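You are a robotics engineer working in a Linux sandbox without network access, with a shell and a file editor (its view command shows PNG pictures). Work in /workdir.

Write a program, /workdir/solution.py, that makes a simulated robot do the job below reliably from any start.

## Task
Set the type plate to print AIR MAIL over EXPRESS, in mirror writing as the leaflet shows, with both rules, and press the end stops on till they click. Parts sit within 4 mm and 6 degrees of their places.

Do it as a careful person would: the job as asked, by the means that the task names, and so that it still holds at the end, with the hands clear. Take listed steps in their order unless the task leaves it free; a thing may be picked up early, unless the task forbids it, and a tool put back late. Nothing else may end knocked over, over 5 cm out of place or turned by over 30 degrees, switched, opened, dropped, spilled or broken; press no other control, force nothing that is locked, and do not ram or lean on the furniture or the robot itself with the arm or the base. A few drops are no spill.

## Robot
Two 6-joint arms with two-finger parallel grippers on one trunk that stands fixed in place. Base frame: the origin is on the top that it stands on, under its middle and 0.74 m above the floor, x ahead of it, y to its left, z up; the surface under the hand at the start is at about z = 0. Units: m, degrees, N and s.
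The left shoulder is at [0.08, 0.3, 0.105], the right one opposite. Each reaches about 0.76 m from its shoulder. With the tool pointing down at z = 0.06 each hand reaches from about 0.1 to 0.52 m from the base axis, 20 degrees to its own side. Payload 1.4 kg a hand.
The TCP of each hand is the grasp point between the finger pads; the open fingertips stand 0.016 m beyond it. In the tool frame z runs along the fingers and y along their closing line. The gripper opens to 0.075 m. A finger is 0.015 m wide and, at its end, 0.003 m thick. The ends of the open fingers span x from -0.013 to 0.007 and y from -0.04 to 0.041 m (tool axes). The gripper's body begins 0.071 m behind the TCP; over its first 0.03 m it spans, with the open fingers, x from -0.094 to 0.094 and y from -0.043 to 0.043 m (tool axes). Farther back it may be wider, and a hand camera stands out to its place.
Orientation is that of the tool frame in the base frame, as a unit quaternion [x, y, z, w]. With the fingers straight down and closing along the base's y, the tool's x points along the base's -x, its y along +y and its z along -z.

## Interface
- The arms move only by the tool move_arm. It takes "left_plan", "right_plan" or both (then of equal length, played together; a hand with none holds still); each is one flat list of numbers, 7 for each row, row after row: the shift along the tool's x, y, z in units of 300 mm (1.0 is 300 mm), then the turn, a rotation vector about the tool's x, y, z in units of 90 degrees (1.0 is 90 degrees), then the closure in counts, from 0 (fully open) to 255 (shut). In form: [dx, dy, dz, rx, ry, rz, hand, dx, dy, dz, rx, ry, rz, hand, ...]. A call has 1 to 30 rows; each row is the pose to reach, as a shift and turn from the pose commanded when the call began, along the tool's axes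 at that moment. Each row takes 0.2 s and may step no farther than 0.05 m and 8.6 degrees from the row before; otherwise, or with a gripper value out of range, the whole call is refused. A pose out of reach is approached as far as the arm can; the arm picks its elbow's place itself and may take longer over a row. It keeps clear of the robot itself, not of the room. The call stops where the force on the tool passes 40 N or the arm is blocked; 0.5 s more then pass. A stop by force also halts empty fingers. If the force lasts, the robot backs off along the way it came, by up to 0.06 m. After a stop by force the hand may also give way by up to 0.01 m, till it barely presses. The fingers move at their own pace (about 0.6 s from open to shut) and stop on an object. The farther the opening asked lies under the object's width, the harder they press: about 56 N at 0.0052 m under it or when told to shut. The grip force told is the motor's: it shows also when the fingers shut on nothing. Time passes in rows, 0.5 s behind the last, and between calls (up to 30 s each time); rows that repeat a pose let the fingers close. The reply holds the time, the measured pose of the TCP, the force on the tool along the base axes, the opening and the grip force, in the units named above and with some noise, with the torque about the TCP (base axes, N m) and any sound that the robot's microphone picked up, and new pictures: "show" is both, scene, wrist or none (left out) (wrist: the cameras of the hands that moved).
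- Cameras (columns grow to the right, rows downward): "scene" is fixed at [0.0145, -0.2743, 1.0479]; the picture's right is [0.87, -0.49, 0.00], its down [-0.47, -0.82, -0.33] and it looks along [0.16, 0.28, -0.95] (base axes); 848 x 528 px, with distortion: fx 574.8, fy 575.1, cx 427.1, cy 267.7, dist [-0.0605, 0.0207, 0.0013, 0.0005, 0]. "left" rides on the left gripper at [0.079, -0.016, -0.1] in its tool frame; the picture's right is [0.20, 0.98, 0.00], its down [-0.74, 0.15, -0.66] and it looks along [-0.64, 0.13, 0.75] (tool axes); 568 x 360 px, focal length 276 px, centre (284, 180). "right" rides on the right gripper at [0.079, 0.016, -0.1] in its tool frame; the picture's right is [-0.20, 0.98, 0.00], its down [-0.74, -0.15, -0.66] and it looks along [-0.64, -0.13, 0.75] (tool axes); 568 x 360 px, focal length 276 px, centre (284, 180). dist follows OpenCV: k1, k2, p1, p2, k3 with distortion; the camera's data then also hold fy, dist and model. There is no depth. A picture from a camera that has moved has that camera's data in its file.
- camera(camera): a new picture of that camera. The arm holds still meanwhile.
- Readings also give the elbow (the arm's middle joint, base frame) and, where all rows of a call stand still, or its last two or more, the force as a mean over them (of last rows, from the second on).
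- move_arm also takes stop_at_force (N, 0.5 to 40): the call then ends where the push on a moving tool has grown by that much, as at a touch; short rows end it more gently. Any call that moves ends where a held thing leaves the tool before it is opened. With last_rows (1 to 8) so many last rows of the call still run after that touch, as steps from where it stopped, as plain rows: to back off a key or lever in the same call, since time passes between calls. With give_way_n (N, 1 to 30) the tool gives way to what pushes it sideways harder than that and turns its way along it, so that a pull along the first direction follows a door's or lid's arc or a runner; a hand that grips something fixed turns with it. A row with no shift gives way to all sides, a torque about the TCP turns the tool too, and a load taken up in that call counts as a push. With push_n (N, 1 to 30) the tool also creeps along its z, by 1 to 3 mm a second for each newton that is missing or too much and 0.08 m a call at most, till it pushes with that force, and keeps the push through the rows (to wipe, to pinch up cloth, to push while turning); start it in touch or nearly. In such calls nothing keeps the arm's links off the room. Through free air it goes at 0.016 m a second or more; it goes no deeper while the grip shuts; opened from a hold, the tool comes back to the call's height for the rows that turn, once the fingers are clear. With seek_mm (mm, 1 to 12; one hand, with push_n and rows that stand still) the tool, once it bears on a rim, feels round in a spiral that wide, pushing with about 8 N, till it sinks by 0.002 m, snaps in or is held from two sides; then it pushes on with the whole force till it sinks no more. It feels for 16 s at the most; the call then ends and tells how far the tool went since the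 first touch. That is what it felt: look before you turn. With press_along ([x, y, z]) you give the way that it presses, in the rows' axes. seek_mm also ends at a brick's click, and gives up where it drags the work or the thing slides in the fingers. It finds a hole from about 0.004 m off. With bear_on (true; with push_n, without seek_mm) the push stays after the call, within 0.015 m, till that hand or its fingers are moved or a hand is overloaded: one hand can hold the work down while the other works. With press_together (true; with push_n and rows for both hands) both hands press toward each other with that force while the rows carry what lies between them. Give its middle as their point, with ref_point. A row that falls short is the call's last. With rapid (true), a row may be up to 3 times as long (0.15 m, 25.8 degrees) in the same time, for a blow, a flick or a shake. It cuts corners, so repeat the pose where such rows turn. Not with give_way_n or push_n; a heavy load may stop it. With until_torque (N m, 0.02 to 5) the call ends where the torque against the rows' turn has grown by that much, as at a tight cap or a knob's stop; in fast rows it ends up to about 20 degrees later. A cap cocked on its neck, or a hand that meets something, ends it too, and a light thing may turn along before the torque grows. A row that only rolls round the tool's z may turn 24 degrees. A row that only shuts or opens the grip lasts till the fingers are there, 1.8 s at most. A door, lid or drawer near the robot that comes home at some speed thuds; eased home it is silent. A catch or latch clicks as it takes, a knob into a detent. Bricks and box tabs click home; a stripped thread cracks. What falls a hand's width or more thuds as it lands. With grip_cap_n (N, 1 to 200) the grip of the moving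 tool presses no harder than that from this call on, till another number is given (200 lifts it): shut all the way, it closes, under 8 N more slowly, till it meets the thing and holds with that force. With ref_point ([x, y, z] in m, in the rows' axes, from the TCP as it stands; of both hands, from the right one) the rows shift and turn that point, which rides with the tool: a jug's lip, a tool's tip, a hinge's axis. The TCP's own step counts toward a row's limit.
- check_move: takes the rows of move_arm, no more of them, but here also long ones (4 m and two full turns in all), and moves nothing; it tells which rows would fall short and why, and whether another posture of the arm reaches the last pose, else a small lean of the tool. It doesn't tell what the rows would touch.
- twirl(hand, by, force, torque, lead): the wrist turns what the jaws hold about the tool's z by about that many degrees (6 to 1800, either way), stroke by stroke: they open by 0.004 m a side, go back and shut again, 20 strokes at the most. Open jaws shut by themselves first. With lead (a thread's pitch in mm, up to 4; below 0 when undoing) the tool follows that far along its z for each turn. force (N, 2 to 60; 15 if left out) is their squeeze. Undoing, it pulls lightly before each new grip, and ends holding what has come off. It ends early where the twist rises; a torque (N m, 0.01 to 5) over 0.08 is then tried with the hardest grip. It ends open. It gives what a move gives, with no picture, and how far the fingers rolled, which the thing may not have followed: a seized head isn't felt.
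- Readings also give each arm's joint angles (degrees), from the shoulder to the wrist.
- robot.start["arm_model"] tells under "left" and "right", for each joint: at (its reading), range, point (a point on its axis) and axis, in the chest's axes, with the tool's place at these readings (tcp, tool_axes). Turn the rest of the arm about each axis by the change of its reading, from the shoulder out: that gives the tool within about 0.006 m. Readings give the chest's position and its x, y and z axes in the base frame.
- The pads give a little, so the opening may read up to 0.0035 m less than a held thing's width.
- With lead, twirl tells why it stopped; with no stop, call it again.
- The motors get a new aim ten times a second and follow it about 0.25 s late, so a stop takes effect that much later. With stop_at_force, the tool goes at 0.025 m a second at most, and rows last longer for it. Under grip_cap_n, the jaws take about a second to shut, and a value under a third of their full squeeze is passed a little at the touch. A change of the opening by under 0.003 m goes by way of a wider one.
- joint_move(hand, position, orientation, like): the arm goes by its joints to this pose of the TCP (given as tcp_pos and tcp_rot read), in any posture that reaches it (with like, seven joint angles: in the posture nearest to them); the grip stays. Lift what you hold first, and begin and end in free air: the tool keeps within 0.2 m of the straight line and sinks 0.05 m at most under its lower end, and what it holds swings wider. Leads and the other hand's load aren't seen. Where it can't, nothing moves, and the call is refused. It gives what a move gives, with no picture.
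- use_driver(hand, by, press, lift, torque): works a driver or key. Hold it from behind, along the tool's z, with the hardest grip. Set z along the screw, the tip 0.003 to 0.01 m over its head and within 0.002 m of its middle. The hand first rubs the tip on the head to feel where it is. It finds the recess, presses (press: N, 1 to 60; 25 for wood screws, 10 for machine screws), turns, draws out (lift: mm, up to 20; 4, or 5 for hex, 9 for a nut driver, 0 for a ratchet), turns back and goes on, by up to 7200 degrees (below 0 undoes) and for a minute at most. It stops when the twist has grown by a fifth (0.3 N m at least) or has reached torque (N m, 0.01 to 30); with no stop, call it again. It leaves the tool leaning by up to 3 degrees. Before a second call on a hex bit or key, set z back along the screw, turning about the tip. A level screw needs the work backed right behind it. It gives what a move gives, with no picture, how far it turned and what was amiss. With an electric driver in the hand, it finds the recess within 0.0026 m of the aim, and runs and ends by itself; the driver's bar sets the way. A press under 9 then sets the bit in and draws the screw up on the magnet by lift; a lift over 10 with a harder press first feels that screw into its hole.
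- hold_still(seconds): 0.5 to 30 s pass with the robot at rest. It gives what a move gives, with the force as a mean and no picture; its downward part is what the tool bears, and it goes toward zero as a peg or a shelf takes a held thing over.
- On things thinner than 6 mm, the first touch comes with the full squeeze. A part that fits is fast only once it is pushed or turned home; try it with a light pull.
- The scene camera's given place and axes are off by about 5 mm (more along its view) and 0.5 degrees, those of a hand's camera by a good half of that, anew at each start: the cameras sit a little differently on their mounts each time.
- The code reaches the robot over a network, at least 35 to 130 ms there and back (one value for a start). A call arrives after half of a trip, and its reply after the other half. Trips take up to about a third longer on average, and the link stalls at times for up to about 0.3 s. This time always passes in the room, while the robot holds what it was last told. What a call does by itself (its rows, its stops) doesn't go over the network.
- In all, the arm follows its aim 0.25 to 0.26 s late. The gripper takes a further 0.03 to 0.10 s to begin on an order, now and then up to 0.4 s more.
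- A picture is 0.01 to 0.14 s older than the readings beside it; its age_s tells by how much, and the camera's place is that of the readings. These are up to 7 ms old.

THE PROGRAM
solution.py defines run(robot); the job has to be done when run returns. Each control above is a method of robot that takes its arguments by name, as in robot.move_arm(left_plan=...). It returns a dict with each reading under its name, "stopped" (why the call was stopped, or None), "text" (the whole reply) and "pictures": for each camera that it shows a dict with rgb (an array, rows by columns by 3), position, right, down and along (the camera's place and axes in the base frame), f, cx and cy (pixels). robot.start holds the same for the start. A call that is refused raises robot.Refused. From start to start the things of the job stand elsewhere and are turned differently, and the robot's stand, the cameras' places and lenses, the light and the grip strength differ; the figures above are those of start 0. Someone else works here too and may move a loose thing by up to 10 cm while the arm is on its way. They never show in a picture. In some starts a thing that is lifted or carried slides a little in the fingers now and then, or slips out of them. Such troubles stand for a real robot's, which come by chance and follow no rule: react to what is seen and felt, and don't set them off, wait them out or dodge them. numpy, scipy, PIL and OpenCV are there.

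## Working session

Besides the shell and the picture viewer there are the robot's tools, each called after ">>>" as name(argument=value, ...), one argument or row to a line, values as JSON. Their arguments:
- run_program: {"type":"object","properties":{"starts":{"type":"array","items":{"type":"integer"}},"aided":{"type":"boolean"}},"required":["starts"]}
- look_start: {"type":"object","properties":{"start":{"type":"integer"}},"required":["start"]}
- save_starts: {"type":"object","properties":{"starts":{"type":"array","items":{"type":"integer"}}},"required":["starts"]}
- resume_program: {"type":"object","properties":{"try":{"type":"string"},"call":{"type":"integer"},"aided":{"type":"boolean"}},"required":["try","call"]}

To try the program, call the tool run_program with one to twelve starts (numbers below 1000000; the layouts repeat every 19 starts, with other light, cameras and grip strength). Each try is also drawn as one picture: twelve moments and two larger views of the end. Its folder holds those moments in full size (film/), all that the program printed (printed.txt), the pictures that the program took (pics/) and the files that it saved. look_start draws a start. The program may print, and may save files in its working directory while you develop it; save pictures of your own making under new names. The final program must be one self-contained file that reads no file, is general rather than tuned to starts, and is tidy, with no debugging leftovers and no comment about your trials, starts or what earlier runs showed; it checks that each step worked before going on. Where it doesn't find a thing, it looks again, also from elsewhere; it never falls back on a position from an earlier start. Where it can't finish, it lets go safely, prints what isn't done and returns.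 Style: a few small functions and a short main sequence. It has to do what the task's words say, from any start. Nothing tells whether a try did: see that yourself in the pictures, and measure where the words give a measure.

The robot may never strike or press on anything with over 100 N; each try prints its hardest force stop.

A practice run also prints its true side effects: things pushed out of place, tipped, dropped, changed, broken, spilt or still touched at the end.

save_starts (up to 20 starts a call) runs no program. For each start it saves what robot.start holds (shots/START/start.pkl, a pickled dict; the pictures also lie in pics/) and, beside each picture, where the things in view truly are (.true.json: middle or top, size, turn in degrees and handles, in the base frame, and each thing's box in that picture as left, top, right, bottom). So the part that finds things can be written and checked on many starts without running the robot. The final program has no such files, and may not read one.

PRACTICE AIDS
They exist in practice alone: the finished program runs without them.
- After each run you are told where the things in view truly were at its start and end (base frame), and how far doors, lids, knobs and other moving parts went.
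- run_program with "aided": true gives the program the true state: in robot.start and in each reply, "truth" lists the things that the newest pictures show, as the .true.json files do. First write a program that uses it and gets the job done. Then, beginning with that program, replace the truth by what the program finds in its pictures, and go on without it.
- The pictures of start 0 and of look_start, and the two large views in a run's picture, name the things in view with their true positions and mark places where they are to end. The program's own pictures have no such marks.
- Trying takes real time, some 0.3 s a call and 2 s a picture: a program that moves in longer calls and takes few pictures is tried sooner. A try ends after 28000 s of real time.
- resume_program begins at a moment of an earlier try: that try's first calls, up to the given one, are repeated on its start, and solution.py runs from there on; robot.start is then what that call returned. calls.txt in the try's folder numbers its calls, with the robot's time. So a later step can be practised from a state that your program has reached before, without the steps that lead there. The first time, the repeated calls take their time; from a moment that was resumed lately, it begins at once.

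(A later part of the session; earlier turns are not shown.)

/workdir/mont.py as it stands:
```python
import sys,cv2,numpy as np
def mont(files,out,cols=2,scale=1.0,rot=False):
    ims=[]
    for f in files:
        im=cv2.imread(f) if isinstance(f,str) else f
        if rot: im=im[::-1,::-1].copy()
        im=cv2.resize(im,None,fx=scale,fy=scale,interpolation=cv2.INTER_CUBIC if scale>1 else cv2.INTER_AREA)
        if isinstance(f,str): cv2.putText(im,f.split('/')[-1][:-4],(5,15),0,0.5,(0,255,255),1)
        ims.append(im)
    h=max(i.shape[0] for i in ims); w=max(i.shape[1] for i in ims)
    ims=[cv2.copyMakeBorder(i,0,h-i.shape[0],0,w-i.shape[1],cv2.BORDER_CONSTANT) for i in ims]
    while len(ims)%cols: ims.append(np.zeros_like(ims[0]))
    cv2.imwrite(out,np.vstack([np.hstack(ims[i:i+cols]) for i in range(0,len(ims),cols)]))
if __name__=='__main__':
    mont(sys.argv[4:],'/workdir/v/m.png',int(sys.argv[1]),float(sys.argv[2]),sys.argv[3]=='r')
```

View /workdir/v/m.png

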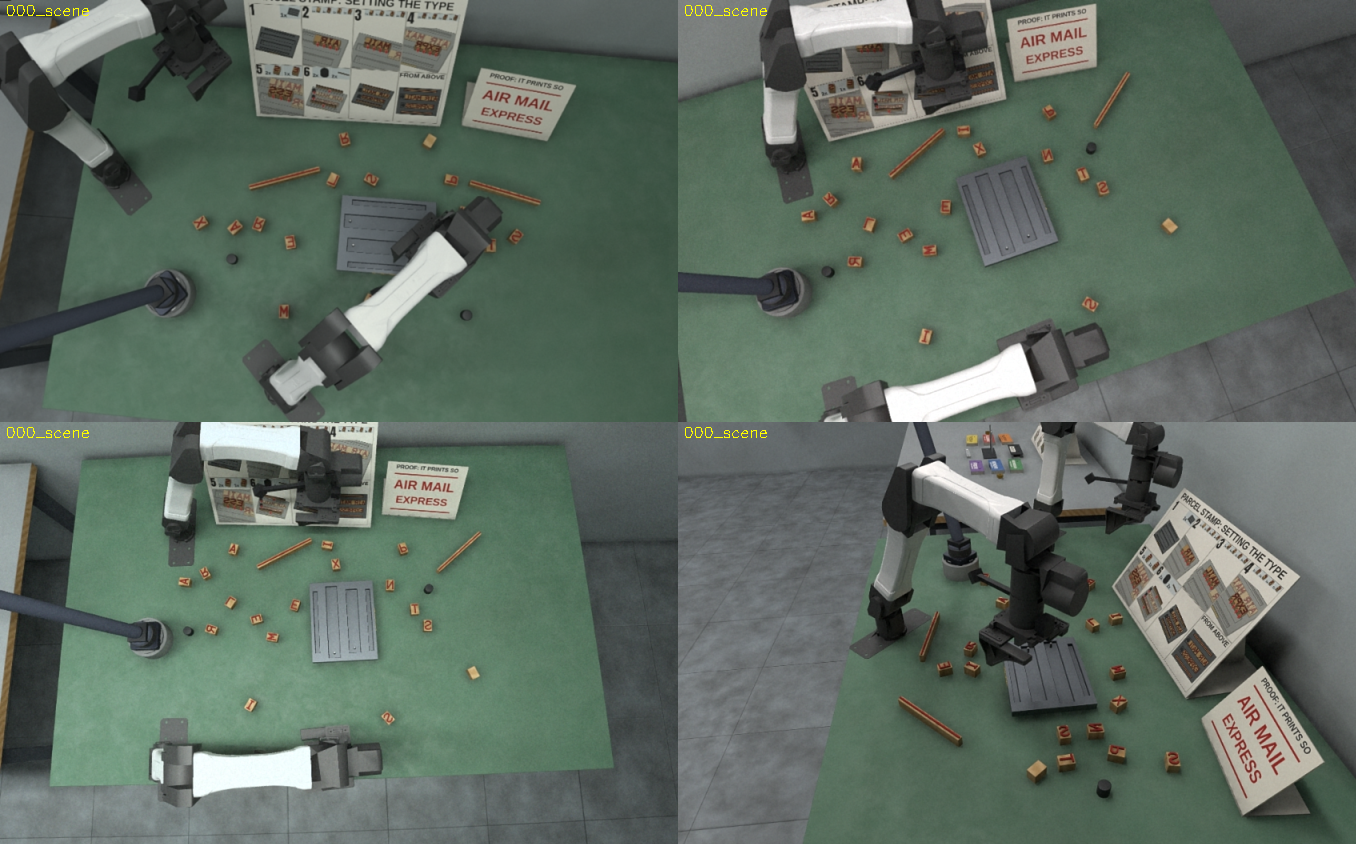

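```bash
cd /workdir; mkdir -p src; cat > src/a_geom.py <<'EOF'
import itertools
from dataclasses import dataclass, field

import cv2
import numpy as np
from scipy import ndimage
from scipy.spatial.transform import Rotation

MM = 0.001
DEG = np.pi / 180
UP = np.array([0.0, 0.0, 1.0])


# ---------------------------------------------------------------- geometry

def turn(vector):
    """Rotation matrix of a rotation vector."""
    return cv2.Rodrigues(np.asarray(vector, float))[0]


def turn_vector(rotation):
    return Rotation.from_matrix(rotation).as_rotvec()


def pose(rotation=np.eye(3), place=(0, 0, 0)):
    out = np.eye(4)
    out[:3, :3], out[:3, 3] = rotation, place
    return out


def shift(x=0.0, y=0.0, z=0.0):
    return pose(place=(x, y, z))


def flat_pose(x, y, yaw, z=0.0):
    return pose(turn(UP * yaw), (x, y, z))


def inv(frame):
    return pose(frame[:3, :3].T, -frame[:3, :3].T @ frame[:3, 3])


def apply(frame, points):
    return np.asarray(points) @ frame[:3, :3].T + frame[:3, 3]


def twist(six):
    """Pose of a shift followed by a rotation vector."""
    return pose(turn(six[3:]), six[:3])


def untwist(frame):
    return np.concatenate([frame[:3, 3], turn_vector(frame[:3, :3])])


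def yaw_of(frame):
    return np.arctan2(frame[1, 0] - frame[0, 1], frame[0, 0] + frame[1, 1])


def wrap(angle, period=2 * np.pi):
    return (angle + period / 2) % period - period / 2


def unit(vectors):
    return vectors / (np.linalg.norm(vectors, axis=-1, keepdims=True) + 1e-12)


def blend(a, b, share):
    """Pose that lies the given share of the way from a to b."""
    rotation = a[:3, :3] @ turn(share * turn_vector(a[:3, :3].T @ b[:3, :3]))
    return pose(rotation, a[:3, 3] + share * (b[:3, 3] - a[:3, 3]))
EOF
cat > dev.py <<'EOF'
import glob,pickle,json,sys
def load(upto='z'):
    code=''
    for f in sorted(glob.glob('/workdir/src/*.py')):
        if f.split('/')[-1][0]<=upto: code+=open(f).read().rstrip('\n')+'\n\n\n'
    return code.rstrip('\n')+'\n'
def module(upto='z'):
    open('/workdir/built.py','w').write(load(upto))
    sys.path.insert(0,'/workdir')
    import built
    return built
EOF
cat > t5.py <<'EOF'
import dev; dev.module('a')
from built import *
import pickle
from scipy.optimize import least_squares
from mont import mont
np.set_printoptions(precision=2,suppress=True,linewidth=170)
log=pickle.load(open('runs/004_start0/log.pkl','rb'))[:-1]
W=flat_pose(0.31,0,-np.pi/2)
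def camT(p): return pose(np.array([p['right'],p['down'],p['along']]).T,p['position'])
def proj(T,X,f=275.9):
    c=apply(T,X); return c[...,:2]/c[...,2:]*f+[283.5,179.5]
# geometry (mm): top, floor, chamfer, half w, half h, row v, row half width, row1 half, row2 half, rule v, rule half w, rule half len
names='top floor ch hw hh rowv rowhw r1 r2 rulev rulehw rulel u1 u2 bias'.split()
g0=np.array([14,8,1,104,81.5,25.5,14.5,94,84,68,5.5,81,0,0,0.])
def model(g):
    top,fl,ch,hw,hh,rv,rw,r1,r2,uv,uw,ul,u1,u2,b=g
    E=[]
    def rect(u,v,a,b_,z,kind,sgn):
        for n,(c,t,L) in enumerate([((u,v+b_),(1,0),a),((u,v-b_),(1,0),a),((u+a,v),(0,1),b_),((u-a,v),(0,1),b_)]):
            nn=[(0,1),(0,-1),(1,0),(-1,0)][n]
            k=[12,12,8,8][n] if kind==0 else [12,12,2,2][n]
            for s in (np.arange(k)+.5)/k*2-1:
                E.append([c[0]+t[0]*s*(L-2),c[1]+t[1]*s*(L-2),z,t[0],t[1],0,nn[0],nn[1],0,kind,(L-2)/k])
    rect(0,0,hw,hh,top,0,1)
    for u,v,a,b_ in [(u1,rv,r1,rw),(u2,-rv,r2,rw),(0,uv,ul,uw),(0,-uv,ul,uw)]:
        rect(u,v,a,b_,top-ch,1,1); rect(u,v,a,b_,fl,2,1); rect(u,v,a+ch,b_+ch,top,3,1)
    return np.array(E)
def samp(im,P): return cv2.remap(im,P[...,0].astype(np.float32).reshape(len(P),-1),P[...,1].astype(np.float32).reshape(len(P),-1),cv2.INTER_CUBIC).reshape(P.shape[:-1])
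views=[]
for h,r in log:
    p=r['pictures'][h]; rgb=p['rgb'].astype(np.float32)
    lum=np.log(rgb.sum(2)/3+8); gr=(rgb[...,1]-(rgb[...,0]+rgb[...,2])/2)/(rgb.sum(2)/3+8)
    views.append(dict(h=h,r=r,rgb=p['rgb'],lum=lum,gr=gr,T0=inv(camT(p))@W))
# gripper mask from the median picture
for h in ('left','right'):
    st=np.array([v['gr'] for v in views if v['h']==h]); sl=np.array([v['lum'] for v in views if v['h']==h])
    m=((np.percentile(st,90,axis=0)<0.08)&(np.percentile(sl,75,axis=0)<4.55)).astype(np.uint8)
    m=cv2.morphologyEx(m,cv2.MORPH_OPEN,np.ones((5,5))); n,lab=cv2.connectedComponents(m); m=(lab==lab[355,284]).astype(np.uint8)
    m=cv2.dilate(m,np.ones((11,11))); m[:3]=m[-3:]=1; m[:,:3]=m[:,-3:]=1
    for v in views:
        if v['h']==h: v['free']=(1-m).astype(np.float32)
def measure(v,T,E,K):
    X=E[:,:3]*MM; cam=inv(T)[:3,3]; tocam=unit(cam-X)
    facing=-(tocam*E[:,6:9]).sum(1)
    p=proj(T,X); t=proj(T,X+E[:,3:6]*E[:,10:11]*MM*.8)-p
    n=unit(t[:,::-1]*[1,-1]); out=proj(T,X+E[:,6:9]*MM)-p; n*=np.sign((n*out).sum(1))[:,None]
    band=np.abs(((proj(T,X+[0,0,.004])-p)*n).sum(1))
    off=np.arange(-K-1,K+1.01,.5)
    P=p[:,None,None]+off[None,:,None,None]*n[:,None,None]+np.linspace(-1,1,7)[None,None,:,None]*t[:,None,None]
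    ok=(samp(v['free'],P).min((1,2))>.5)&(apply(T,X)[:,2]>.03)
    L=samp(v['lum'],P).mean(2); G=samp(v['gr'],P).mean(2)
    dL=L[:,2:]-L[:,:-2]; dG=G[:,2:]-G[:,:-2]; k=E[:,9]
    S=np.where((k==0)[:,None],dG*3,np.where((k==1)[:,None],dL,-dL))
    ok&=(k==0)|(((k==1)|(k==2))&(facing>0)&(band>2.5))
    o=off[1:-1]; i=np.argmax((S*np.exp(-.5*(o/K)**2))[:,1:-1],1)+1; ar=np.arange(len(E))
    a,b,c=S[ar,i-1],S[ar,i],S[ar,i+1]; d=o[i]+.5*np.clip(.5*(a-c)/(a-2*b+c-1e-9),-1,1)
    ok&=b>.06
    return ok,p+d[:,None]*n,n
def fit(v,T,E,Ks):
    for K in Ks:
        ok,q,n=measure(v,T,E,K)
        f=lambda x:np.concatenate([((proj(T@twist(x),E[ok,:3]*MM)-q[ok])*n[ok]).sum(1),untwist(inv(v['T0'])@T@twist(x))/[.02,.02,.02,.1,.1,.1]])
        s=least_squares(f,np.zeros(6),loss='cauchy',f_scale=K/5,x_scale=.01); T=T@twist(s.x)
    return T,(np.abs(s.fun[:-6])<.8).sum(),ok.sum()
E=model(g0); good=[]
rng=np.random.default_rng(0)
for i,v in enumerate(views):
    best=max((fit(v,v['T0']@twist(np.r_[rng.normal(0,.006,2),0,0,0,rng.normal(0,.02)]*(k>0)),E,[14,10,6,4,3]) for k in range(10)),key=lambda a:a[1])
    v['T']=best[0]; print(i,v['h'],best[1:],end='; ')
    if best[1]>30: good.append(v)
g=g0.copy()
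for it in range(3):
    M=[measure(v,v['T'],model(g),2.5) for v in good]
    def f(x):
        E=model(x[:len(g)]); out=[]
        for j,(v,(ok,q,n)) in enumerate(zip(good,M)):
            T=v['T']@twist(x[len(g)+6*j:len(g)+6*j+6]*[MM,MM,MM,.01,.01,.01])
            out.append(((proj(T,E[ok,:3]*MM)-q[ok])*n[ok]).sum(1)+x[14]*np.where(E[ok,9]==1,1,np.where(E[ok,9]==2,-1,0)))
        return np.concatenate(out+[[(x[0]-14)*100,(x[3]-104)*100]])
    s=least_squares(f,np.r_[g,np.zeros(6*len(good))],loss='cauchy',f_scale=.4,max_nfev=12); g=s.x[:len(g)]
    for j,v in enumerate(good): v['T']=v['T']@twist(s.x[len(g)+6*j:len(g)+6*j+6]*[MM,MM,MM,.01,.01,.01])
    print('\n',dict(zip(names,g.round(2).tolist())),np.median(np.abs(s.fun)))
pickle.dump([(v['h'],{k:x for k,x in v['r'].items() if k!='text'},W@inv(v['T'])) for v in good],open('cal0.pkl','wb'))
for v in good:
    r=v['r'];h=v['h']; tcp=pose(Rotation.from_quat(r[h+'_tcp_rot']).as_matrix(),r[h+'_tcp_pos']); C=W@inv(v['T0']); true=W@inv(v['T'])@inv(C)@tcp
    print(h,np.array(r[h+'_joint angles'])[[0,1,3,4,5,6]],'dp',(true[:3,3]-tcp[:3,3])*1e3,'dr',turn_vector(true[:3,:3]@tcp[:3,:3].T)/DEG)
EOF
time python3 t5.py
```

```text
0 left (np.int64(0), np.int64(0)); 1 left (np.int64(0), np.int64(0)); 2 left (np.int64(0), np.int64(0)); 3 left (np.int64(0), np.int64(0)); 4 left (np.int64(0), np.int64(0)); 5 left (np.int64(0), np.int64(0)); 6 left (np.int64(0), np.int64(0)); 7 left (np.int64(0), np.int64(0)); 8 left (np.int64(0), np.int64(0)); 9 left (np.int64(0), np.int64(0)); 10 left (np.int64(0), np.int64(0)); 11 left (np.int64(0), np.int64(0)); 12 left (np.int64(0), np.int64(0)); 13 left (np.int64(0), np.int64(0)); 14 left (np.int64(0), np.int64(0)); 15 right (np.int64(57), np.int64(72)); 16 right (np.int64(79), np.int64(83)); 17 right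 (np.int64(54), np.int64(60)); 18 right (np.int64(51), np.int64(62)); 19 right (np.int64(52), np.int64(73)); 20 right (np.int64(39), np.int64(45)); 21 right (np.int64(43), np.int64(44)); 22 right (np.int64(90), np.int64(120)); 23 right (np.int64(102), np.int64(132)); 24 right (np.int64(34), np.int64(52)); 25 right (np.int64(19), np.int64(19)); 26 right (np.int64(0), np.int64(0)); 
 {'top': 14.0, 'floor': 7.76, 'ch': 0.3, 'hw': 104.0, 'hh': 81.96, 'rowv': 25.82, 'rowhw': 14.09, 'r1': 92.54, 'r2': 83.36, 'rulev': 67.83, 'rulehw': 5.07, 'rulel': 80.28, 'u1': -1.72, 'u2': -0.66, 'bias': -0.07} 0.13802498310618166

 {'top': 14.0, 'floor': 7.71, 'ch': 0.29, 'hw': 104.0, 'hh': 82.33, 'rowv': 26.02, 'rowhw': 14.16, 'r1': 96.71, 'r2': 83.11, 'rulev': 68.14, 'rulehw': 5.08, 'rulel': 80.14, 'u1': 2.39, 'u2': -0.93, 'bias': -0.09} 0.11309142213297757

 {'top': 14.0, 'floor': 7.72, 'ch': 0.27, 'hw': 104.0, 'hh': 82.3, 'rowv': 26.01, 'rowhw': 14.15, 'r1': 96.03, 'r2': 83.08, 'rulev': 68.11, 'rulehw': 5.07, 'rulel': 80.11, 'u1': 1.73, 'u2': -0.93, 'bias': -0.1} 0.11002926629011264Traceback (most recent call last):
  File "/workdir/t5.py", line 85, in <module>
    r=v['r'];h=v['h']; tcp=pose(Rotation.from_quat(r[h+'_tcp_rot']).as_matrix(),r[h+'_tcp_pos']); C=W@inv(v['T0']); true=W@inv(v['T'])@inv(C)@tcp
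                                                   ~^^^^^^^^^^^^^^
KeyError: 'right_tcp_rot'

real	0m13.669s
user	0m16.312s
sys	0m0.468s
```

```bash
cd /workdir; python3 - <<'EOF'
import pickle,cv2,numpy as np,glob
from mont import mont
log=pickle.load(open('runs/004_start0/log.pkl','rb'))[:-1]
print(log[0][1].keys(), log[0][1]['text'])
out=[]
for h in ('left','right'):
    st=np.array([r['pictures'][h]['rgb'] for hh,r in log if hh==h])
    out.append(np.percentile(st,80,axis=0).astype(np.uint8)[:,:,::-1])
mont(out,'v/m.png',2,1.4)
EOF
```

```text
dict_keys(['stopped', 'text', 'taken', 'pictures']) taken
```

View /workdir/v/m.png

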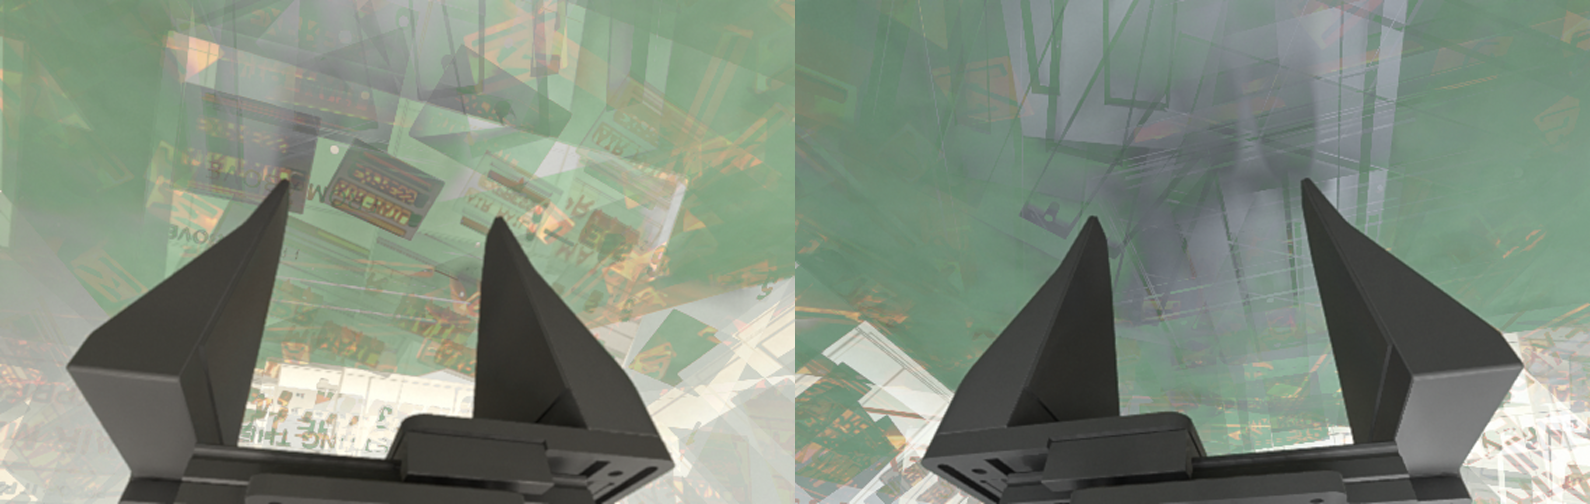

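```bash
cd /workdir; cat > src/b_kin.py <<'EOF'
# ---------------------------------------------------------------- arm kinematics

SIDES = {"left": 1, "right": -1}
TOOL_AXES = np.array([[0.0, 0, 1], [0, 1, 0], [-1, 0, 0]])
UPPER_ARM, FOREARM, WRIST_LINK = 0.264, np.array([0.245, 0, 0.06]), 0.074
TOOL_OFFSET = np.array([0.1663, 0, -0.044])
JOINT_AXES = np.eye(3)[[2, 1, 1, 1, 2, 0]]
JOINT_LOW = np.radians([-145, -85, -72, -86, -85, -115])
JOINT_HIGH = np.radians([145, 115, 82, 86, 85, 115])


def arm_root(side):
    return np.array([0.06, 0.3 * side, 0.105])


def link_frames(side, joints):
    """Frames of the six links, then that of the TCP."""
    offsets = [arm_root(side), (0.02, 0, 0), (0, 0, UPPER_ARM), FOREARM, (WRIST_LINK, 0, 0), (0, 0, 0)]
    frames = [np.eye(4)]
    for offset, axis, angle in zip(offsets, JOINT_AXES, joints):
        frames.append(frames[-1] @ pose(turn(axis * angle), offset))
    return frames[1:] + [frames[-1] @ pose(TOOL_AXES, TOOL_OFFSET)]


def forward(side, joints):
    return link_frames(side, joints)[-1]


def inverse(side, tools):
    """Elbow-up joint angles for one tool pose or a stack of them; NaN where it is too far."""
    axes = tools[..., :3, :3] @ TOOL_AXES.T
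    wrist = tools[..., :3, 3] - axes @ TOOL_OFFSET - arm_root(side)
    swing = np.arctan2(wrist[..., 1], wrist[..., 0])
    cos, sin = np.cos(swing)[..., None], np.sin(swing)[..., None]
    ahead = cos * axes[..., 0, :] + sin * axes[..., 1, :]
    across = cos * axes[..., 1, :] - sin * axes[..., 0, :]
    pitch = np.arctan2(-axes[..., 2, 0], ahead[..., 0])
    out = np.hypot(wrist[..., 0], wrist[..., 1]) - 0.02 - WRIST_LINK * np.cos(pitch)
    up = wrist[..., 2] + WRIST_LINK * np.sin(pitch)
    forearm = np.linalg.norm(FOREARM)
    with np.errstate(invalid="ignore"):
        bend = np.arccos((out ** 2 + up ** 2 - UPPER_ARM ** 2 - forearm ** 2) / (2 * UPPER_ARM * forearm))
    shoulder = np.arctan2(out, up) - np.arctan2(forearm * np.sin(bend), UPPER_ARM + forearm * np.cos(bend))
    elbow = bend - np.arctan2(FOREARM[0], FOREARM[2])
    return np.stack([swing, shoulder, elbow, pitch - shoulder - elbow, np.arcsin(np.clip(across[..., 0], -1, 1)),
                     np.arctan2(-across[..., 2], across[..., 1])], -1)


def joint_room(joints):
    """Angle left to the nearest joint limit; negative beyond it."""
    return np.nan_to_num(np.minimum(joints - JOINT_LOW, JOINT_HIGH - joints).min(-1), nan=-1.0)


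def tool_pose(place, heading, lean=0.0, roll=0.0):
    """Fingers down with the camera looking toward heading, leant forward and then rolled sideways."""
    return pose(turn(UP * heading) @ turn((0, -lean, 0)) @ turn((roll, 0, 0)) @ np.diag([-1.0, 1, -1]), place)
EOF
cat > exp.py <<'EOF'
import sys; sys.path.insert(0,'/workdir')
import dev; dev.module('b')
from built import *
import pickle
class A:
    def __init__(s,robot,h): s.robot=robot; s.h=h; s.side=SIDES[h]; s.log=[]; s.grip=0
    def note(s,r,tag):
        s.r=r; s.tcp=pose(Rotation.from_quat(r[s.h+'_tcp_rot']).as_matrix(),r[s.h+'_tcp_pos'])
        s.log.append(dict(tag=tag,h=s.h,cmd=s.cmd.copy(),tcp=s.tcp,r=r)); return r
    def jm(s,T,tag='jm'):
        try: r=s.robot.joint_move(hand=s.h,position=T[:3,3].tolist(),orientation=Rotation.from_matrix(T[:3,:3]).as_quat().tolist())
        except s.robot.Refused as e: print('refused',T[:3,3],e); return None
        s.cmd=T; return s.note(r,tag)
    def rows(s,Ts,tag='',grip=None,**k):
        if grip is not None: s.grip=grip
        plan=[]
        for T in Ts:
            d=untwist(inv(s.cmd)@T); plan+=list(map(float,np.r_[d[:3]/.3,d[3:]/(np.pi/2),s.grip]))
        r=s.robot.move_arm(**{s.h+'_plan':plan},**k); s.cmd=Ts[-1]; return s.note(r,tag)
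    def to(s,T,tag='',hold=0,**k):
        d=untwist(inv(s.cmd)@T); n=int(max(np.linalg.norm(d[:3])/.04,np.linalg.norm(d[3:])/.13))+1
        return s.rows([blend(s.cmd,T,(i+1)/n) for i in range(n)]+[T]*hold,tag,**k)
EOF
cat > solution.py <<'EOF'
import sys; sys.path.insert(0,'/workdir')
from exp import *
def run(robot):
    rng=np.random.default_rng(1); log=[]
    for h in ('left','right'):
        a=A(robot,h); s=a.side
        a.jm(tool_pose([0.25,s*0.55,0.08],s*50*DEG))
        for g in (0,60,120,160,200,255,0): a.to(a.cmd,'open',hold=3,grip=g,show='wrist')
        T=tool_pose([0.31,s*0.03,0.06],-s*70*DEG); a.jm(T)
        if s==1:
            for ax in range(3):
                for st in [1]*6+[-1]*8:
                    d=np.zeros(3); d[ax]=st*MM; a.to(shift(*d)@a.cmd,'step%d'%ax)
        n=0
        while n<26:
            hd=rng.uniform(-150,60)*DEG*s; T=tool_pose([0.31+rng.normal(0,.03)+.03*np.cos(hd),rng.normal(0,.04)+.03*np.sin(hd),rng.uniform(.055,.11)],hd,rng.uniform(-15,25)*DEG,rng.uniform(-10,10)*DEG)
            if joint_room(inverse(s,T))<0.03: continue
            n+=1
            if a.jm(shift(*rng.normal(0,.01,2),0.005)@T): a.to(T,'view',show='wrist')
        a.jm(tool_pose([0.25,s*0.55,0.12],s*50*DEG)); log+=a.log
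    pickle.dump(log,open('log.pkl','wb'))
EOF
```

```text
(no output)
```

>>> run_program(
  starts=[0,5,10],
)

```text
start 0: the program ran to its end; ended at 174 s after 166 calls; force stops 0; side effects: none; picture: runs/006_start0/film.png
truly, at the start (base frame, m): type plate middle [0.31, 0.0, 0.011], turned -90.0 degrees; letter a type block middle [0.433, 0.103, 0.012], turned -48.0 degrees; letter i type block middle [0.332, -0.412, 0.012], turned 22.0 degrees; letter r type block middle [0.269, 0.234, 0.012], turned -133.0 degrees; blank type block middle [0.427, -0.328, 0.01], turned 73.0 degrees; letter m type block middle [0.19, 0.047, 0.012], turned 34.0 degrees; letter a type block middle [0.419, 0.274, 0.012], turned -14.0 degrees; letter i type block middle [0.467, 0.351, 0.012], turned -58.0 degrees; letter l type block middle [0.232, 0.163, 0.012], turned -139.0 degrees; letter e type block middle [0.382, -0.359, 0.012], turned -10.0 degrees; letter x type block middle [0.453, 0.017, 0.012], turned 150.0 degrees; letter p type block middle [0.173, -0.117, 0.012], turned 129.0 degrees; letter r type block middle [0.255, 0.359, 0.012], turned -62.0 degrees; letter e type block middle [0.501, -0.072, 0.012], turned 25.0 degrees; letter s type block middle [0.225, -0.23, 0.012], turned 123.0 degrees; letter s type block middle [0.397, -0.23, 0.012], turned 25.0 degrees
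truly, at the end (base frame, m): type plate middle [0.31, 0.0, 0.011], turned -90.0 degrees; letter a type block middle [0.433, 0.103, 0.012], turned -48.0 degrees; letter i type block middle [0.332, -0.412, 0.012], turned 22.0 degrees; letter r type block middle [0.269, 0.234, 0.012], turned -133.0 degrees; blank type block middle [0.427, -0.328, 0.01], turned 73.0 degrees; letter m type block middle [0.19, 0.047, 0.012], turned 34.0 degrees; letter a type block middle [0.419, 0.274, 0.012], turned -14.0 degrees; letter i type block middle [0.467, 0.351, 0.012], turned -58.0 degrees; letter l type block middle [0.232, 0.163, 0.012], turned -139.0 degrees; letter e type block middle [0.382, -0.359, 0.012], turned -10.0 degrees; letter x type block middle [0.453, 0.017, 0.012], turned 150.0 degrees; letter p type block middle [0.173, -0.117, 0.012], turned 129.0 degrees; letter r type block middle [0.255, 0.359, 0.012], turned -62.0 degrees; letter e type block middle [0.501, -0.072, 0.012], turned 25.0 degrees; letter s type block middle [0.225, -0.23, 0.012], turned 123.0 degrees; letter s type block middle [0.397, -0.23, 0.012], turned 25.0 degrees

start 5: the program ran to its end; ended at 181 s after 166 calls; force stops 0; side effects: none; picture: runs/006_start5/film.png
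truly, at the start (base frame, m): type plate middle [0.31, 0.0, 0.011], turned -90.0 degrees; letter a type block middle [0.496, 0.087, 0.012], turned 156.0 degrees; letter i type block middle [0.469, -0.01, 0.012], turned 99.0 degrees; letter r type block middle [0.306, 0.152, 0.012], turned 128.0 degrees; blank type block middle [0.234, -0.356, 0.01], turned -35.0 degrees; letter m type block middle [0.089, 0.055, 0.012], turned 77.0 degrees; letter a type block middle [0.434, 0.047, 0.012], turned -144.0 degrees; letter i type block middle [0.29, 0.208, 0.012], turned 122.0 degrees; letter l type block middle [0.143, 0.082, 0.012], turned -15.0 degrees; letter e type block middle [0.462, -0.214, 0.012], turned 130.0 degrees; letter x type block middle [0.228, -0.145, 0.012], turned 1.0 degrees; letter p type block middle [0.165, -0.077, 0.012], turned -26.0 degrees; letter r type block middle [0.16, 0.015, 0.012], turned -52.0 degrees; letter e type block middle [0.382, 0.254, 0.012], turned -3.0 degrees; letter s type block middle [0.078, -0.127, 0.012], turned -72.0 degrees; letter s type block middle [0.368, -0.25, 0.012], turned -68.0 degrees
truly, at the end (base frame, m): type plate middle [0.31, 0.0, 0.011], turned -90.0 degrees; letter a type block middle [0.496, 0.087, 0.012], turned 156.0 degrees; letter i type block middle [0.469, -0.01, 0.012], turned 99.0 degrees; letter r type block middle [0.306, 0.152, 0.012], turned 128.0 degrees; blank type block middle [0.234, -0.356, 0.01], turned -35.0 degrees; letter m type block middle [0.089, 0.055, 0.012], turned 77.0 degrees; letter a type block middle [0.434, 0.047, 0.012], turned -144.0 degrees; letter i type block middle [0.29, 0.208, 0.012], turned 122.0 degrees; letter l type block middle [0.143, 0.082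, 0.012], turned -15.0 degrees; letter e type block middle [0.462, -0.214, 0.012], turned 130.0 degrees; letter x type block middle [0.228, -0.145, 0.012], turned 1.0 degrees; letter p type block middle [0.165, -0.077, 0.012], turned -26.0 degrees; letter r type block middle [0.16, 0.015, 0.012], turned -52.0 degrees; letter e type block middle [0.382, 0.254, 0.012], turned -3.0 degrees; letter s type block middle [0.078, -0.127, 0.012], turned -72.0 degrees; letter s type block middle [0.368, -0.25, 0.012], turned -68.0 degrees

start 10: the program ran to its end; ended at 169 s after 166 calls; force stops 0; side effects: none; picture: runs/006_start10/film.png
truly, at the start (base frame, m): type plate middle [0.31, 0.0, 0.011], turned -90.0 degrees; letter a type block middle [0.185, 0.054, 0.012], turned 163.0 degrees; letter i type block middle [0.284, 0.175, 0.012], turned 96.0 degrees; letter r type block middle [0.261, -0.17, 0.012], turned 156.0 degrees; blank type block middle [0.463, -0.349, 0.01], turned 77.0 degrees; letter m type block middle [0.151, 0.199, 0.012], turned -174.0 degrees; letter a type block middle [0.161, 0.348, 0.012], turned 176.0 degrees; letter i type block middle [0.112, 0.112, 0.012], turned -2.0 degrees; letter l type block middle [0.425, 0.158, 0.012], turned 109.0 degrees; letter e type block middle [0.152, -0.127, 0.012], turned -88.0 degrees; letter x type block middle [0.418, 0.215, 0.012], turned -53.0 degrees; letter p type block middle [0.161, -0.224, 0.012], turned 117.0 degrees; letter r type block middle [0.251, 0.232, 0.012], turned 144.0 degrees; letter e type block middle [0.457, 0.068, 0.012], turned 128.0 degrees; letter s type block middle [0.165, -0.3, 0.012], turned -60.0 degrees; letter s type block middle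 [0.508, -0.157, 0.012], turned -75.0 degrees
truly, at the end (base frame, m): type plate middle [0.31, 0.0, 0.011], turned -90.0 degrees; letter a type block middle [0.185, 0.054, 0.012], turned 163.0 degrees; letter i type block middle [0.284, 0.175, 0.012], turned 96.0 degrees; letter r type block middle [0.261, -0.17, 0.012], turned 156.0 degrees; blank type block middle [0.463, -0.349, 0.01], turned 77.0 degrees; letter m type block middle [0.151, 0.199, 0.012], turned -174.0 degrees; letter a type block middle [0.161, 0.348, 0.012], turned 176.0 degrees; letter i type block middle [0.112, 0.112, 0.012], turned -2.0 degrees; letter l type block middle [0.425, 0.158, 0.012], turned 109.0 degrees; letter e type block middle [0.152, -0.127, 0.012], turned -88.0 degrees; letter x type block middle [0.418, 0.215, 0.012], turned -53.0 degrees; letter p type block middle [0.161, -0.224, 0.012], turned 117.0 degrees; letter r type block middle [0.251, 0.232, 0.012], turned 144.0 degrees; letter e type block middle [0.457, 0.068, 0.012], turned 128.0 degrees; letter s type block middle [0.165, -0.3, 0.012], turned -60.0 degrees; letter s type block middle [0.508, -0.157, 0.012], turned -75.0 degrees
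```

```bash
cd /workdir; cat > t6.py <<'EOF'
import dev; dev.module('b')
from built import *
import pickle
np.set_printoptions(precision=2,suppress=True,linewidth=170)
for s in (0,5,10):
    log=pickle.load(open(f'runs/006_start{s}/log.pkl','rb'))
    for h in ('left','right'):
        D=[];prev=None;E=[]
        for e in log:
            if e['h']!=h: continue
            sd=SIDES[h]; qc=inverse(sd,e['cmd']); q=inverse(sd,e['tcp'])
            j=np.array(e['r'][h+'_joint angles'])[[0,1,3,4,5,6]]; jq=np.array([-sd*j[0],j[1],j[2]-90,j[3],sd*(j[4]-90),-sd*j[5]])
            E.append(q/DEG-jq)
            if e['tag'].startswith('step') and s==0 and e['tag']!='step1': print(e['tag'],(e['tcp'][:3,3]-e['cmd'][:3,3])*1e3,(q-qc)/DEG,(q-prev)/DEG,e['r'][h+'_wrist_force'])
            if e['tag']=='view': D.append(np.r_[(q-qc)/DEG,(q-prev)/DEG])
            if e['tag']=='open' and s==0 and h=='left': print(e['r'][h+'_opening'],end=' ')
            prev=q
        D=np.array(D); print(s,h,'ikerr',np.abs(E).max(0))
        print('  pos',np.array([D[D[:,6+k]>.3,k].mean() for k in range(6)]),'neg',np.array([D[D[:,6+k]<-.3,k].mean() for k in range(6)]),'sd',np.array([D[D[:,6+k]>.3,k].std() for k in range(6)]))
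EOF
python3 t6.py
```

```text
0.075 0.057 0.04 0.028 0.016 0.0 0.075 step0 [-1.5 -1.6  0.1] [-0.15 -0.29  0.36 -0.4  -0.39 -0.1 ] [-0.    0.04  0.04  0.03 -0.03 -0.  ] [0.3, -1.1, -0.2]
step0 [-1.6 -0.9  0.1] [-0.1  -0.44  0.58 -0.48 -0.39 -0.05] [ 0.16  0.01 -0.02  0.01 -0.    0.16] [-0.2, 0.2, -0.4]
step0 [-1.8 -1.1  0.6] [-0.14 -0.45  0.48 -0.37 -0.39 -0.09] [ 0.07  0.15 -0.34  0.2  -0.    0.07] [-1.3, 0.0, -0.4]
step0 [-2.8 -1.2  0.7] [-0.26 -0.7   0.84 -0.58 -0.36 -0.22] [-0.02 -0.1   0.11 -0.13  0.03 -0.02] [-1.0, 0.7, 0.5]
step0 [-2.4 -0.2  0.4] [-0.12 -0.7   0.92 -0.56 -0.39 -0.07] [ 0.25  0.16 -0.16  0.12 -0.03  0.25] [-0.6, 1.0, 0.3]
step0 [-1.5 -0.3  0.5] [-0.04 -0.66  0.82 -0.61 -0.36  0.  ] [ 0.18  0.2  -0.35  0.04  0.03  0.18] [-1.4, 1.9, -0.3]
step0 [-0.9 -0.8  0.7] [-0.03 -0.48  0.49 -0.46 -0.36  0.02] [-0.09  0.02 -0.08  0.06  0.   -0.09] [-0.3, 0.0, -0.1]
step0 [-0.5 -0.9  0.3] [ 0.   -0.28  0.29 -0.35 -0.39  0.21] [-0.08  0.04  0.05  0.03 -0.03  0.08] [0.1, -0.3, -0.1]
step0 [ 0.2 -0.7  0.2] [ 0.05 -0.18  0.16 -0.29 -0.28  0.26] [-0.06 -0.05  0.11 -0.03  0.11 -0.06] [1.3, 0.2, 1.0]
step0 [ 0.3 -1.   0.1] [ 0.08 -0.03 -0.04 -0.15 -0.42  0.38] [-0.08 -0.01  0.04  0.05 -0.14  0.02] [0.0, -0.6, 0.7]
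step0 [ 0.8 -0.2 -0.2] [ 0.18  0.06 -0.09 -0.06 -0.33  0.39] [-0.   -0.07  0.2   0.01  0.08 -0.1 ] [2.2, -2.3, 0.6]
step0 [ 0.   0.  -1.6] [ 0.14  0.17  0.1  -0.14 -0.39  0.35] [-0.15 -0.05  0.43 -0.16 -0.06 -0.15] [1.5, -0.9, 0.2]
step0 [ 1.1  0.2 -1.7] [ 0.24  0.45 -0.28  0.11 -0.31  0.45] [-0.    0.12 -0.14  0.16  0.08 -0.  ] [1.4, -1.0, 0.3]
step0 [ 0.4 -0.1 -1.5] [ 0.14  0.39 -0.23  0.12 -0.31  0.35] [-0.21 -0.21  0.29 -0.07 -0.   -0.21] [1.4, -0.1, 0.3]
step2 [-0.4  0.3  0.2] [ 0.12 -0.48  0.62 -0.48 -0.38  0.33] [ 0.03 -0.11  0.13 -0.01 -0.    0.03] [-0.9, 1.6, 0.0]
step2 [ 0.4 -0.1  0.8] [ 0.17 -0.3   0.21 -0.24 -0.39  0.38] [ 0.05  0.15 -0.6   0.45 -0.    0.05] [-0.1, 1.0, -0.4]
step2 [ 0.1  0.1 -0.1] [ 0.16 -0.36  0.51 -0.48 -0.39  0.36] [-0.01 -0.09  0.11 -0.02  0.   -0.01] [-0.7, 1.2, 0.9]
step2 [-0.5  0.6 -0.6] [ 0.16 -0.31  0.57 -0.38 -0.44  0.37] [ 0.    0.03 -0.13  0.32 -0.06  0.01] [-0.1, 0.9, -1.1]
step2 [-0.6  0.3 -0.7] [ 0.06 -0.35  0.65 -0.5  -0.3   0.27] [-0.1  -0.07 -0.11  0.09  0.14 -0.1 ] [1.5, -0.4, -0.3]
step2 [-0.5  0.5 -1.8] [ 0.15 -0.26  0.77 -0.63 -0.44  0.36] [ 0.09  0.06 -0.07  0.09 -0.14  0.09] [-0.1, 0.5, 0.7]
step2 [-0.5  0.5 -0.8] [ 0.15 -0.28  0.58 -0.41 -0.44  0.36] [0. 0. 0. 0. 0. 0.] [0.4, 0.5, -0.2]
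step2 [-0.3  0.2  0.4] [ 0.08 -0.42  0.5  -0.38 -0.27  0.28] [-0.07 -0.11  0.11 -0.19  0.17 -0.07] [1.9, -1.8, 0.6]
step2 [-0.5  0.   1. ] [ 0.05 -0.32  0.22 -0.1  -0.3   0.26] [-0.03  0.13 -0.09  0.07 -0.03 -0.03] [-0.7, 1.7, -0.3]
step2 [ 0.  -0.2  1.8] [ 0.11 -0.48  0.24 -0.21 -0.36  0.31] [ 0.06 -0.14  0.22 -0.33 -0.05  0.06] [0.7, -0.5, -0.2]
step2 [ 0.  -0.2  2.8] [ 0.07 -0.37 -0.14  0.2  -0.27  0.28] [-0.03  0.14 -0.19  0.19  0.08 -0.03] [-0.1, 0.4, -0.6]
step2 [ 0.3 -0.3  3. ] [ 0.13 -0.45 -0.08  0.08 -0.36  0.34] [ 0.06 -0.06  0.25 -0.33 -0.08  0.06] [-0.3, -0.9, 0.5]
step2 [-0.4  0.6  1.6] [ 0.1  -0.54  0.41 -0.18 -0.27  0.31] [-0.03 -0.06  0.67 -0.47  0.08 -0.03] [0.9, 0.0, 0.4]
step2 [-0.2  0.2  2.1] [ 0.09 -0.46  0.16 -0.01 -0.27  0.3 ] [-0.01  0.12 -0.07 -0.05  0.   -0.01] [0.0, -0.3, 0.7]
0 left ikerr [0.09 0.19 0.22 0.24 0.15 0.12]
  pos [-0.15 -0.42 -0.23 -0.25 -0.15 -0.16] neg [0.12 0.51 0.48 0.14  nan 0.11] sd [0.08 0.14 0.21 0.12 0.   0.14]
0 right ikerr [0.12 0.17 0.26 0.24 0.15 0.13]
  pos [-0.15 -0.26 -0.29  0.17 -0.08 -0.2 ] neg [0.15 0.59 0.3  0.24 0.2  0.18] sd [0.05 0.15 0.28 0.   0.02 0.1 ]
5 left ikerr [0.11 0.16 0.2  0.21 0.12 0.15]
  pos [-0.13 -0.35 -0.05  0.04 -0.15 -0.26] neg [0.13 0.47 0.34 0.14 0.01 0.27] sd [0.06 0.26 0.24 0.36 0.   0.16]
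5 right ikerr [0.1  0.3  0.62 0.44 0.15 0.16]
  pos [-0.12 -0.3  -0.22 -0.05   nan -0.11] neg [0.16 0.41 0.25 0.16 0.25 0.16] sd [0.07 0.15 0.3  0.13  nan 0.13]
10 left ikerr [0.11 0.17 0.24 0.26 0.1  0.14]
  pos [-0.19 -0.37 -0.33 -0.18 -0.23 -0.2 ] neg [0.15 0.57 0.29 0.25  nan 0.13] sd [0.08 0.13 0.25 0.33 0.   0.12]
10 right ikerr [0.09 0.19 0.33 0.17 0.12 0.15]
  pos [-0.14 -0.29 -0.22 -0.61 -0.34 -0.22] neg [0.17 0.5  0.26 0.19 0.3  0.14] sd [0.1  0.19 0.32 0.   0.24 0.17]/workdir/t6.py:19: RuntimeWarning: Mean of empty slice.
  print('  pos',np.array([D[D[:,6+k]>.3,k].mean() for k in range(6)]),'neg',np.array([D[D[:,6+k]<-.3,k].mean() for k in range(6)]),'sd',np.array([D[D[:,6+k]>.3,k].std() for k in range(6)]))
numpy/_core/_methods.py:144: RuntimeWarning: invalid value encountered in scalar divide
  ret = ret.dtype.type(ret / rcount)
numpy/_core/_methods.py:222: RuntimeWarning: Degrees of freedom <= 0 for slice
  ret = _var(a, axis=axis, dtype=dtype, out=out, ddof=ddof,
numpy/_core/_methods.py:180: RuntimeWarning: invalid value encountered in divide
  arrmean = um.true_divide(arrmean, div, out=arrmean,
numpy/_core/_methods.py:214: RuntimeWarning: invalid value encountered in scalar divide
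  ret = ret.dtype.type(ret / rcount)
```

```bash
cd /workdir; python3 - <<'EOF'
s=open('t5.py').read()
s=s.replace("dev.module('a')","dev.module('b')")
s=s.replace("log=pickle.load(open('runs/004_start0/log.pkl','rb'))[:-1]","""import sys
S=sys.argv[1]
log=[(e['h'],e['r']) for e in pickle.load(open(f'runs/006_start{S}/log.pkl','rb')) if e['tag']=='view']""")
a=s.index("    st=np.array([v['gr']"); b=s.index("    m=cv2.dilate(m,np.ones((11,11)))")
s=s[:a]+"""    m=np.zeros((360,568),np.uint8); P=np.array([[205,126],[66,238],[48,262],[90,360],[440,360],[483,332],[440,260],[356,152],[345,175],[338,296],[290,296],[280,322],[170,318]])
    if h=='right': P[:,0]=568-P[:,0]
    cv2.fillPoly(m,[P],1)
"""+s[b:].replace('(11,11)','(21,21)')
s=s.replace("g0=np.array([14,8,1,104,81.5,25.5,14.5,94,84,68,5.5,81,0,0,0.])","g0=np.array([14,7.7,.4,104,82,26,14.2,93.5,83.5,68,5.1,80.2,0,0,0.])")
s=s.replace("print(i,v['h'],best[1:],end='; ')","print(int(best[1]),int(best[2]),end='; ')").replace("if best[1]>30:","if best[1]>40 and best[1]>.7*best[2]:")
s=s.replace("'cal0.pkl'","f'cal{S}.pkl'").replace("range(10)","range(5)").replace("for it in range(3)","for it in range(2)").replace("max_nfev=12","max_nfev=6")
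s=s.replace("    print(h,np.array(r[h+'_joint","    if S=='0' and good.index(v)%2: print(h,np.array(r[h+'_joint").replace("for v in good:\n    r=v['r'];h","for j,v in enumerate(good):\n    r=v['r'];h").replace("good.index(v)","j")
open('t5.py','w').write(s)
EOF
export OMP_NUM_THREADS=1; (python3 t5.py 0 > o0.txt 2>&1 & python3 t5.py 5 > o5.txt 2>&1; wait; python3 t5.py 10 > o10.txt 2>&1); cat o0.txt o5.txt o10.txt
```

```text
68 72; 67 68; 43 46; 110 118; 78 89; 77 80; 60 64; 56 58; 68 68; 38 43; 49 51; 68 72; 47 51; 72 76; 64 69; 57 61; 80 91; 64 66; 43 52; 46 52; 48 51; 47 52; 32 35; 58 60; 73 76; 37 41; 44 45; 75 83; 35 44; 55 55; 71 75; 62 64; 46 46; 56 61; 71 73; 48 52; 43 53; 53 54; 91 94; 55 56; 73 75; 57 65; 80 90; 45 47; 44 45; 84 87; 62 62; 65 69; 53 61; 48 48; 45 46; 34 37; 
 {'top': 14.0, 'floor': 7.68, 'ch': 0.45, 'hw': 104.0, 'hh': 82.17, 'rowv': 26.03, 'rowhw': 14.15, 'r1': 93.48, 'r2': 83.08, 'rulev': 68.02, 'rulehw': 5.03, 'rulel': 80.22, 'u1': -0.98, 'u2': -1.0, 'bias': -0.06} 0.1388790824793178

 {'top': 14.0, 'floor': 7.67, 'ch': 0.44, 'hw': 104.0, 'hh': 82.17, 'rowv': 26.03, 'rowhw': 14.15, 'r1': 93.42, 'r2': 83.26, 'rulev': 68.02, 'rulehw': 5.03, 'rulel': 80.22, 'u1': -0.9, 'u2': -0.83, 'bias': -0.06} 0.13282238196100665
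left [ 46.7  16.8  88.7  64.6 111.5  53.3] dp [-3.25  0.22 -2.75] dr [0.56 0.76 1.34]
left [55.8 18.  91.7 52.9 97.  15.9] dp [-2.28  5.02 -4.8 ] dr [0.66 0.46 0.8 ]
left [ 47.5  23.7  80.   75.5 110.7  67.2] dp [-1.85  0.16 -2.75] dr [0.39 0.42 1.42]
left [ 54.2  19.8  94.6  68.9  80.  -95.2] dp [ 2.75  4.03 -4.08] dr [ 0.58 -0.57  1.29]
left [ 42.9  36.6  72.3  79.2  89.6 -30.2] dp [ 1.15  2.95 -2.67] dr [ 0.51 -0.06  1.14]
left [ 54.1  36.8  69.3  60.7  81.2 -11.2] dp [ 1.72  7.4  -4.9 ] dr [1.01 0.34 0.95]
left [ 56.1  38.5  69.6  65.6  97.9 -14.2] dp [-0.24  5.16 -4.68] dr [0.77 0.2  1.  ]
left [46.9 21.2 91.1 50.1 87.4 23.3] dp [-0.73  5.87 -4.67] dr [0.68 0.66 1.06]
left [ 53.8  38.6  66.6  68.1  67.1 -56.7] dp [ 3.21  6.55 -6.21] dr [ 1.3  -0.09  1.25]
left [ 60.3  20.2  94.1  69.5  80.7 -85.5] dp [ 3.37  3.56 -4.44] dr [ 1.02 -0.67  1.25]
left [ 50.8  25.4  84.4  53.3  79.  -26.9] dp [ 0.1   5.71 -4.92] dr [0.86 0.48 0.61]
right [ 54.7  26.1  80.6  69.7  86.6 -59.9] dp [-5.44  5.3  -0.17] dr [ 1.91 -1.79 -1.45]
right [ 56.1  36.6  70.6  79.9  87.3 -36.7] dp [-3.59  4.35 -2.91] dr [ 1.92 -1.72 -1.61]
right [44.8 26.7 82.2 69.  92.8 88.6] dp [-6.14  8.6   0.73] dr [ 1.56 -1.86 -1.72]
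right [ 47.7  53.   43.5  82.   86.2 -21.2] dp [-5.54  4.33 -2.18] dr [ 1.6  -1.69 -1.38]
right [ 43.5  30.1  79.6  57.7  94.9 -22.1] dp [-3.98  0.89  0.96] dr [ 1.97 -0.91 -1.57]
right [ 55.8  32.2  73.2  65.6  93.1 -29.3] dp [-5.15  3.91  0.04] dr [ 2.08 -1.35 -1.57]
right [ 58.7  30.7  78.5  65.4  77.7 -61.5] dp [-3.58  4.62 -0.56] dr [ 1.66 -1.43 -1.58]
right [36.8 29.9 82.7 62.8 85.2 74.2] dp [-5.58  5.38  1.56] dr [ 1.56 -2.04 -1.51]
right [ 63.7  19.4  93.6  55.3  80.6 -49.4] dp [-6.12  4.29  0.2 ] dr [ 2.19 -1.1  -1.28]
right [50.5 30.1 79.7 67.7 89.   2.3] dp [-5.94  3.88 -0.59] dr [ 1.98 -1.55 -1.54]
right [ 49.2   2.7 116.8  54.3 108.6  95.1] dp [-7.24  7.45  1.58] dr [ 2.64 -2.14 -1.57]
right [ 63.4  34.1  79.1  70.9 104.2 -41.9] dp [-5.9   4.69 -2.3 ] dr [ 2.3  -1.29 -1.7 ]
73 74; 51 58; 31 40; 83 88; 78 86; 65 74; 46 50; 60 63; 56 62; 30 40; 49 54; 60 65; 45 48; 51 56; 59 60; 57 65; 67 73; 51 55; 31 33; 30 32; 32 33; 29 33; 26 26; 34 45; 57 58; 18 19; 45 45; 76 81; 32 40; 57 58; 51 59; 62 62; 31 31; 58 67; 70 73; 47 51; 36 49; 53 54; 71 74; 48 54; 73 80; 53 61; 83 88; 36 44; 45 45; 88 94; 65 65; 65 68; 64 68; 55 55; 43 44; 27 32; 
 {'top': 14.0, 'floor': 7.79, 'ch': 0.44, 'hw': 104.0, 'hh': 82.09, 'rowv': 26.02, 'rowhw': 14.14, 'r1': 93.24, 'r2': 83.15, 'rulev': 68.01, 'rulehw': 5.06, 'rulel': 80.17, 'u1': -0.74, 'u2': -0.77, 'bias': 0.13} 0.175472068484572

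 {'top': 14.0, 'floor': 7.75, 'ch': 0.48, 'hw': 104.0, 'hh': 82.15, 'rowv': 26.06, 'rowhw': 14.14, 'r1': 93.42, 'r2': 83.25, 'rulev': 68.08, 'rulehw': 5.08, 'rulel': 80.21, 'u1': -0.95, 'u2': -0.89, 'bias': 0.13} 0.1762780565703634
61 68; 64 67; 46 47; 107 115; 71 89; 74 77; 57 62; 47 52; 69 69; 36 43; 46 48; 65 70; 47 52; 75 76; 62 67; 55 62; 79 93; 66 66; 44 50; 43 50; 42 49; 46 52; 37 38; 59 60; 70 75; 38 41; 30 36; 69 82; 37 45; 44 47; 59 65; 55 62; 57 57; 55 59; 61 65; 43 51; 33 44; 45 48; 88 94; 41 43; 60 67; 57 61; 66 75; 41 45; 44 51; 71 78; 61 63; 56 61; 66 76; 37 38; 34 36; 35 40; 
 {'top': 14.0, 'floor': 7.82, 'ch': 0.18, 'hw': 104.0, 'hh': 82.09, 'rowv': 26.0, 'rowhw': 14.05, 'r1': 93.39, 'r2': 83.01, 'rulev': 67.96, 'rulehw': 5.01, 'rulel': 80.12, 'u1': -0.73, 'u2': -0.62, 'bias': 0.09} 0.2149571470165917

 {'top': 14.0, 'floor': 7.79, 'ch': 0.22, 'hw': 104.0, 'hh': 82.1, 'rowv': 26.01, 'rowhw': 14.05, 'r1': 93.3, 'r2': 83.07, 'rulev': 67.98, 'rulehw': 5.02, 'rulel': 80.14, 'u1': -0.93, 'u2': -0.64, 'bias': 0.1} 0.2064505889486981
```

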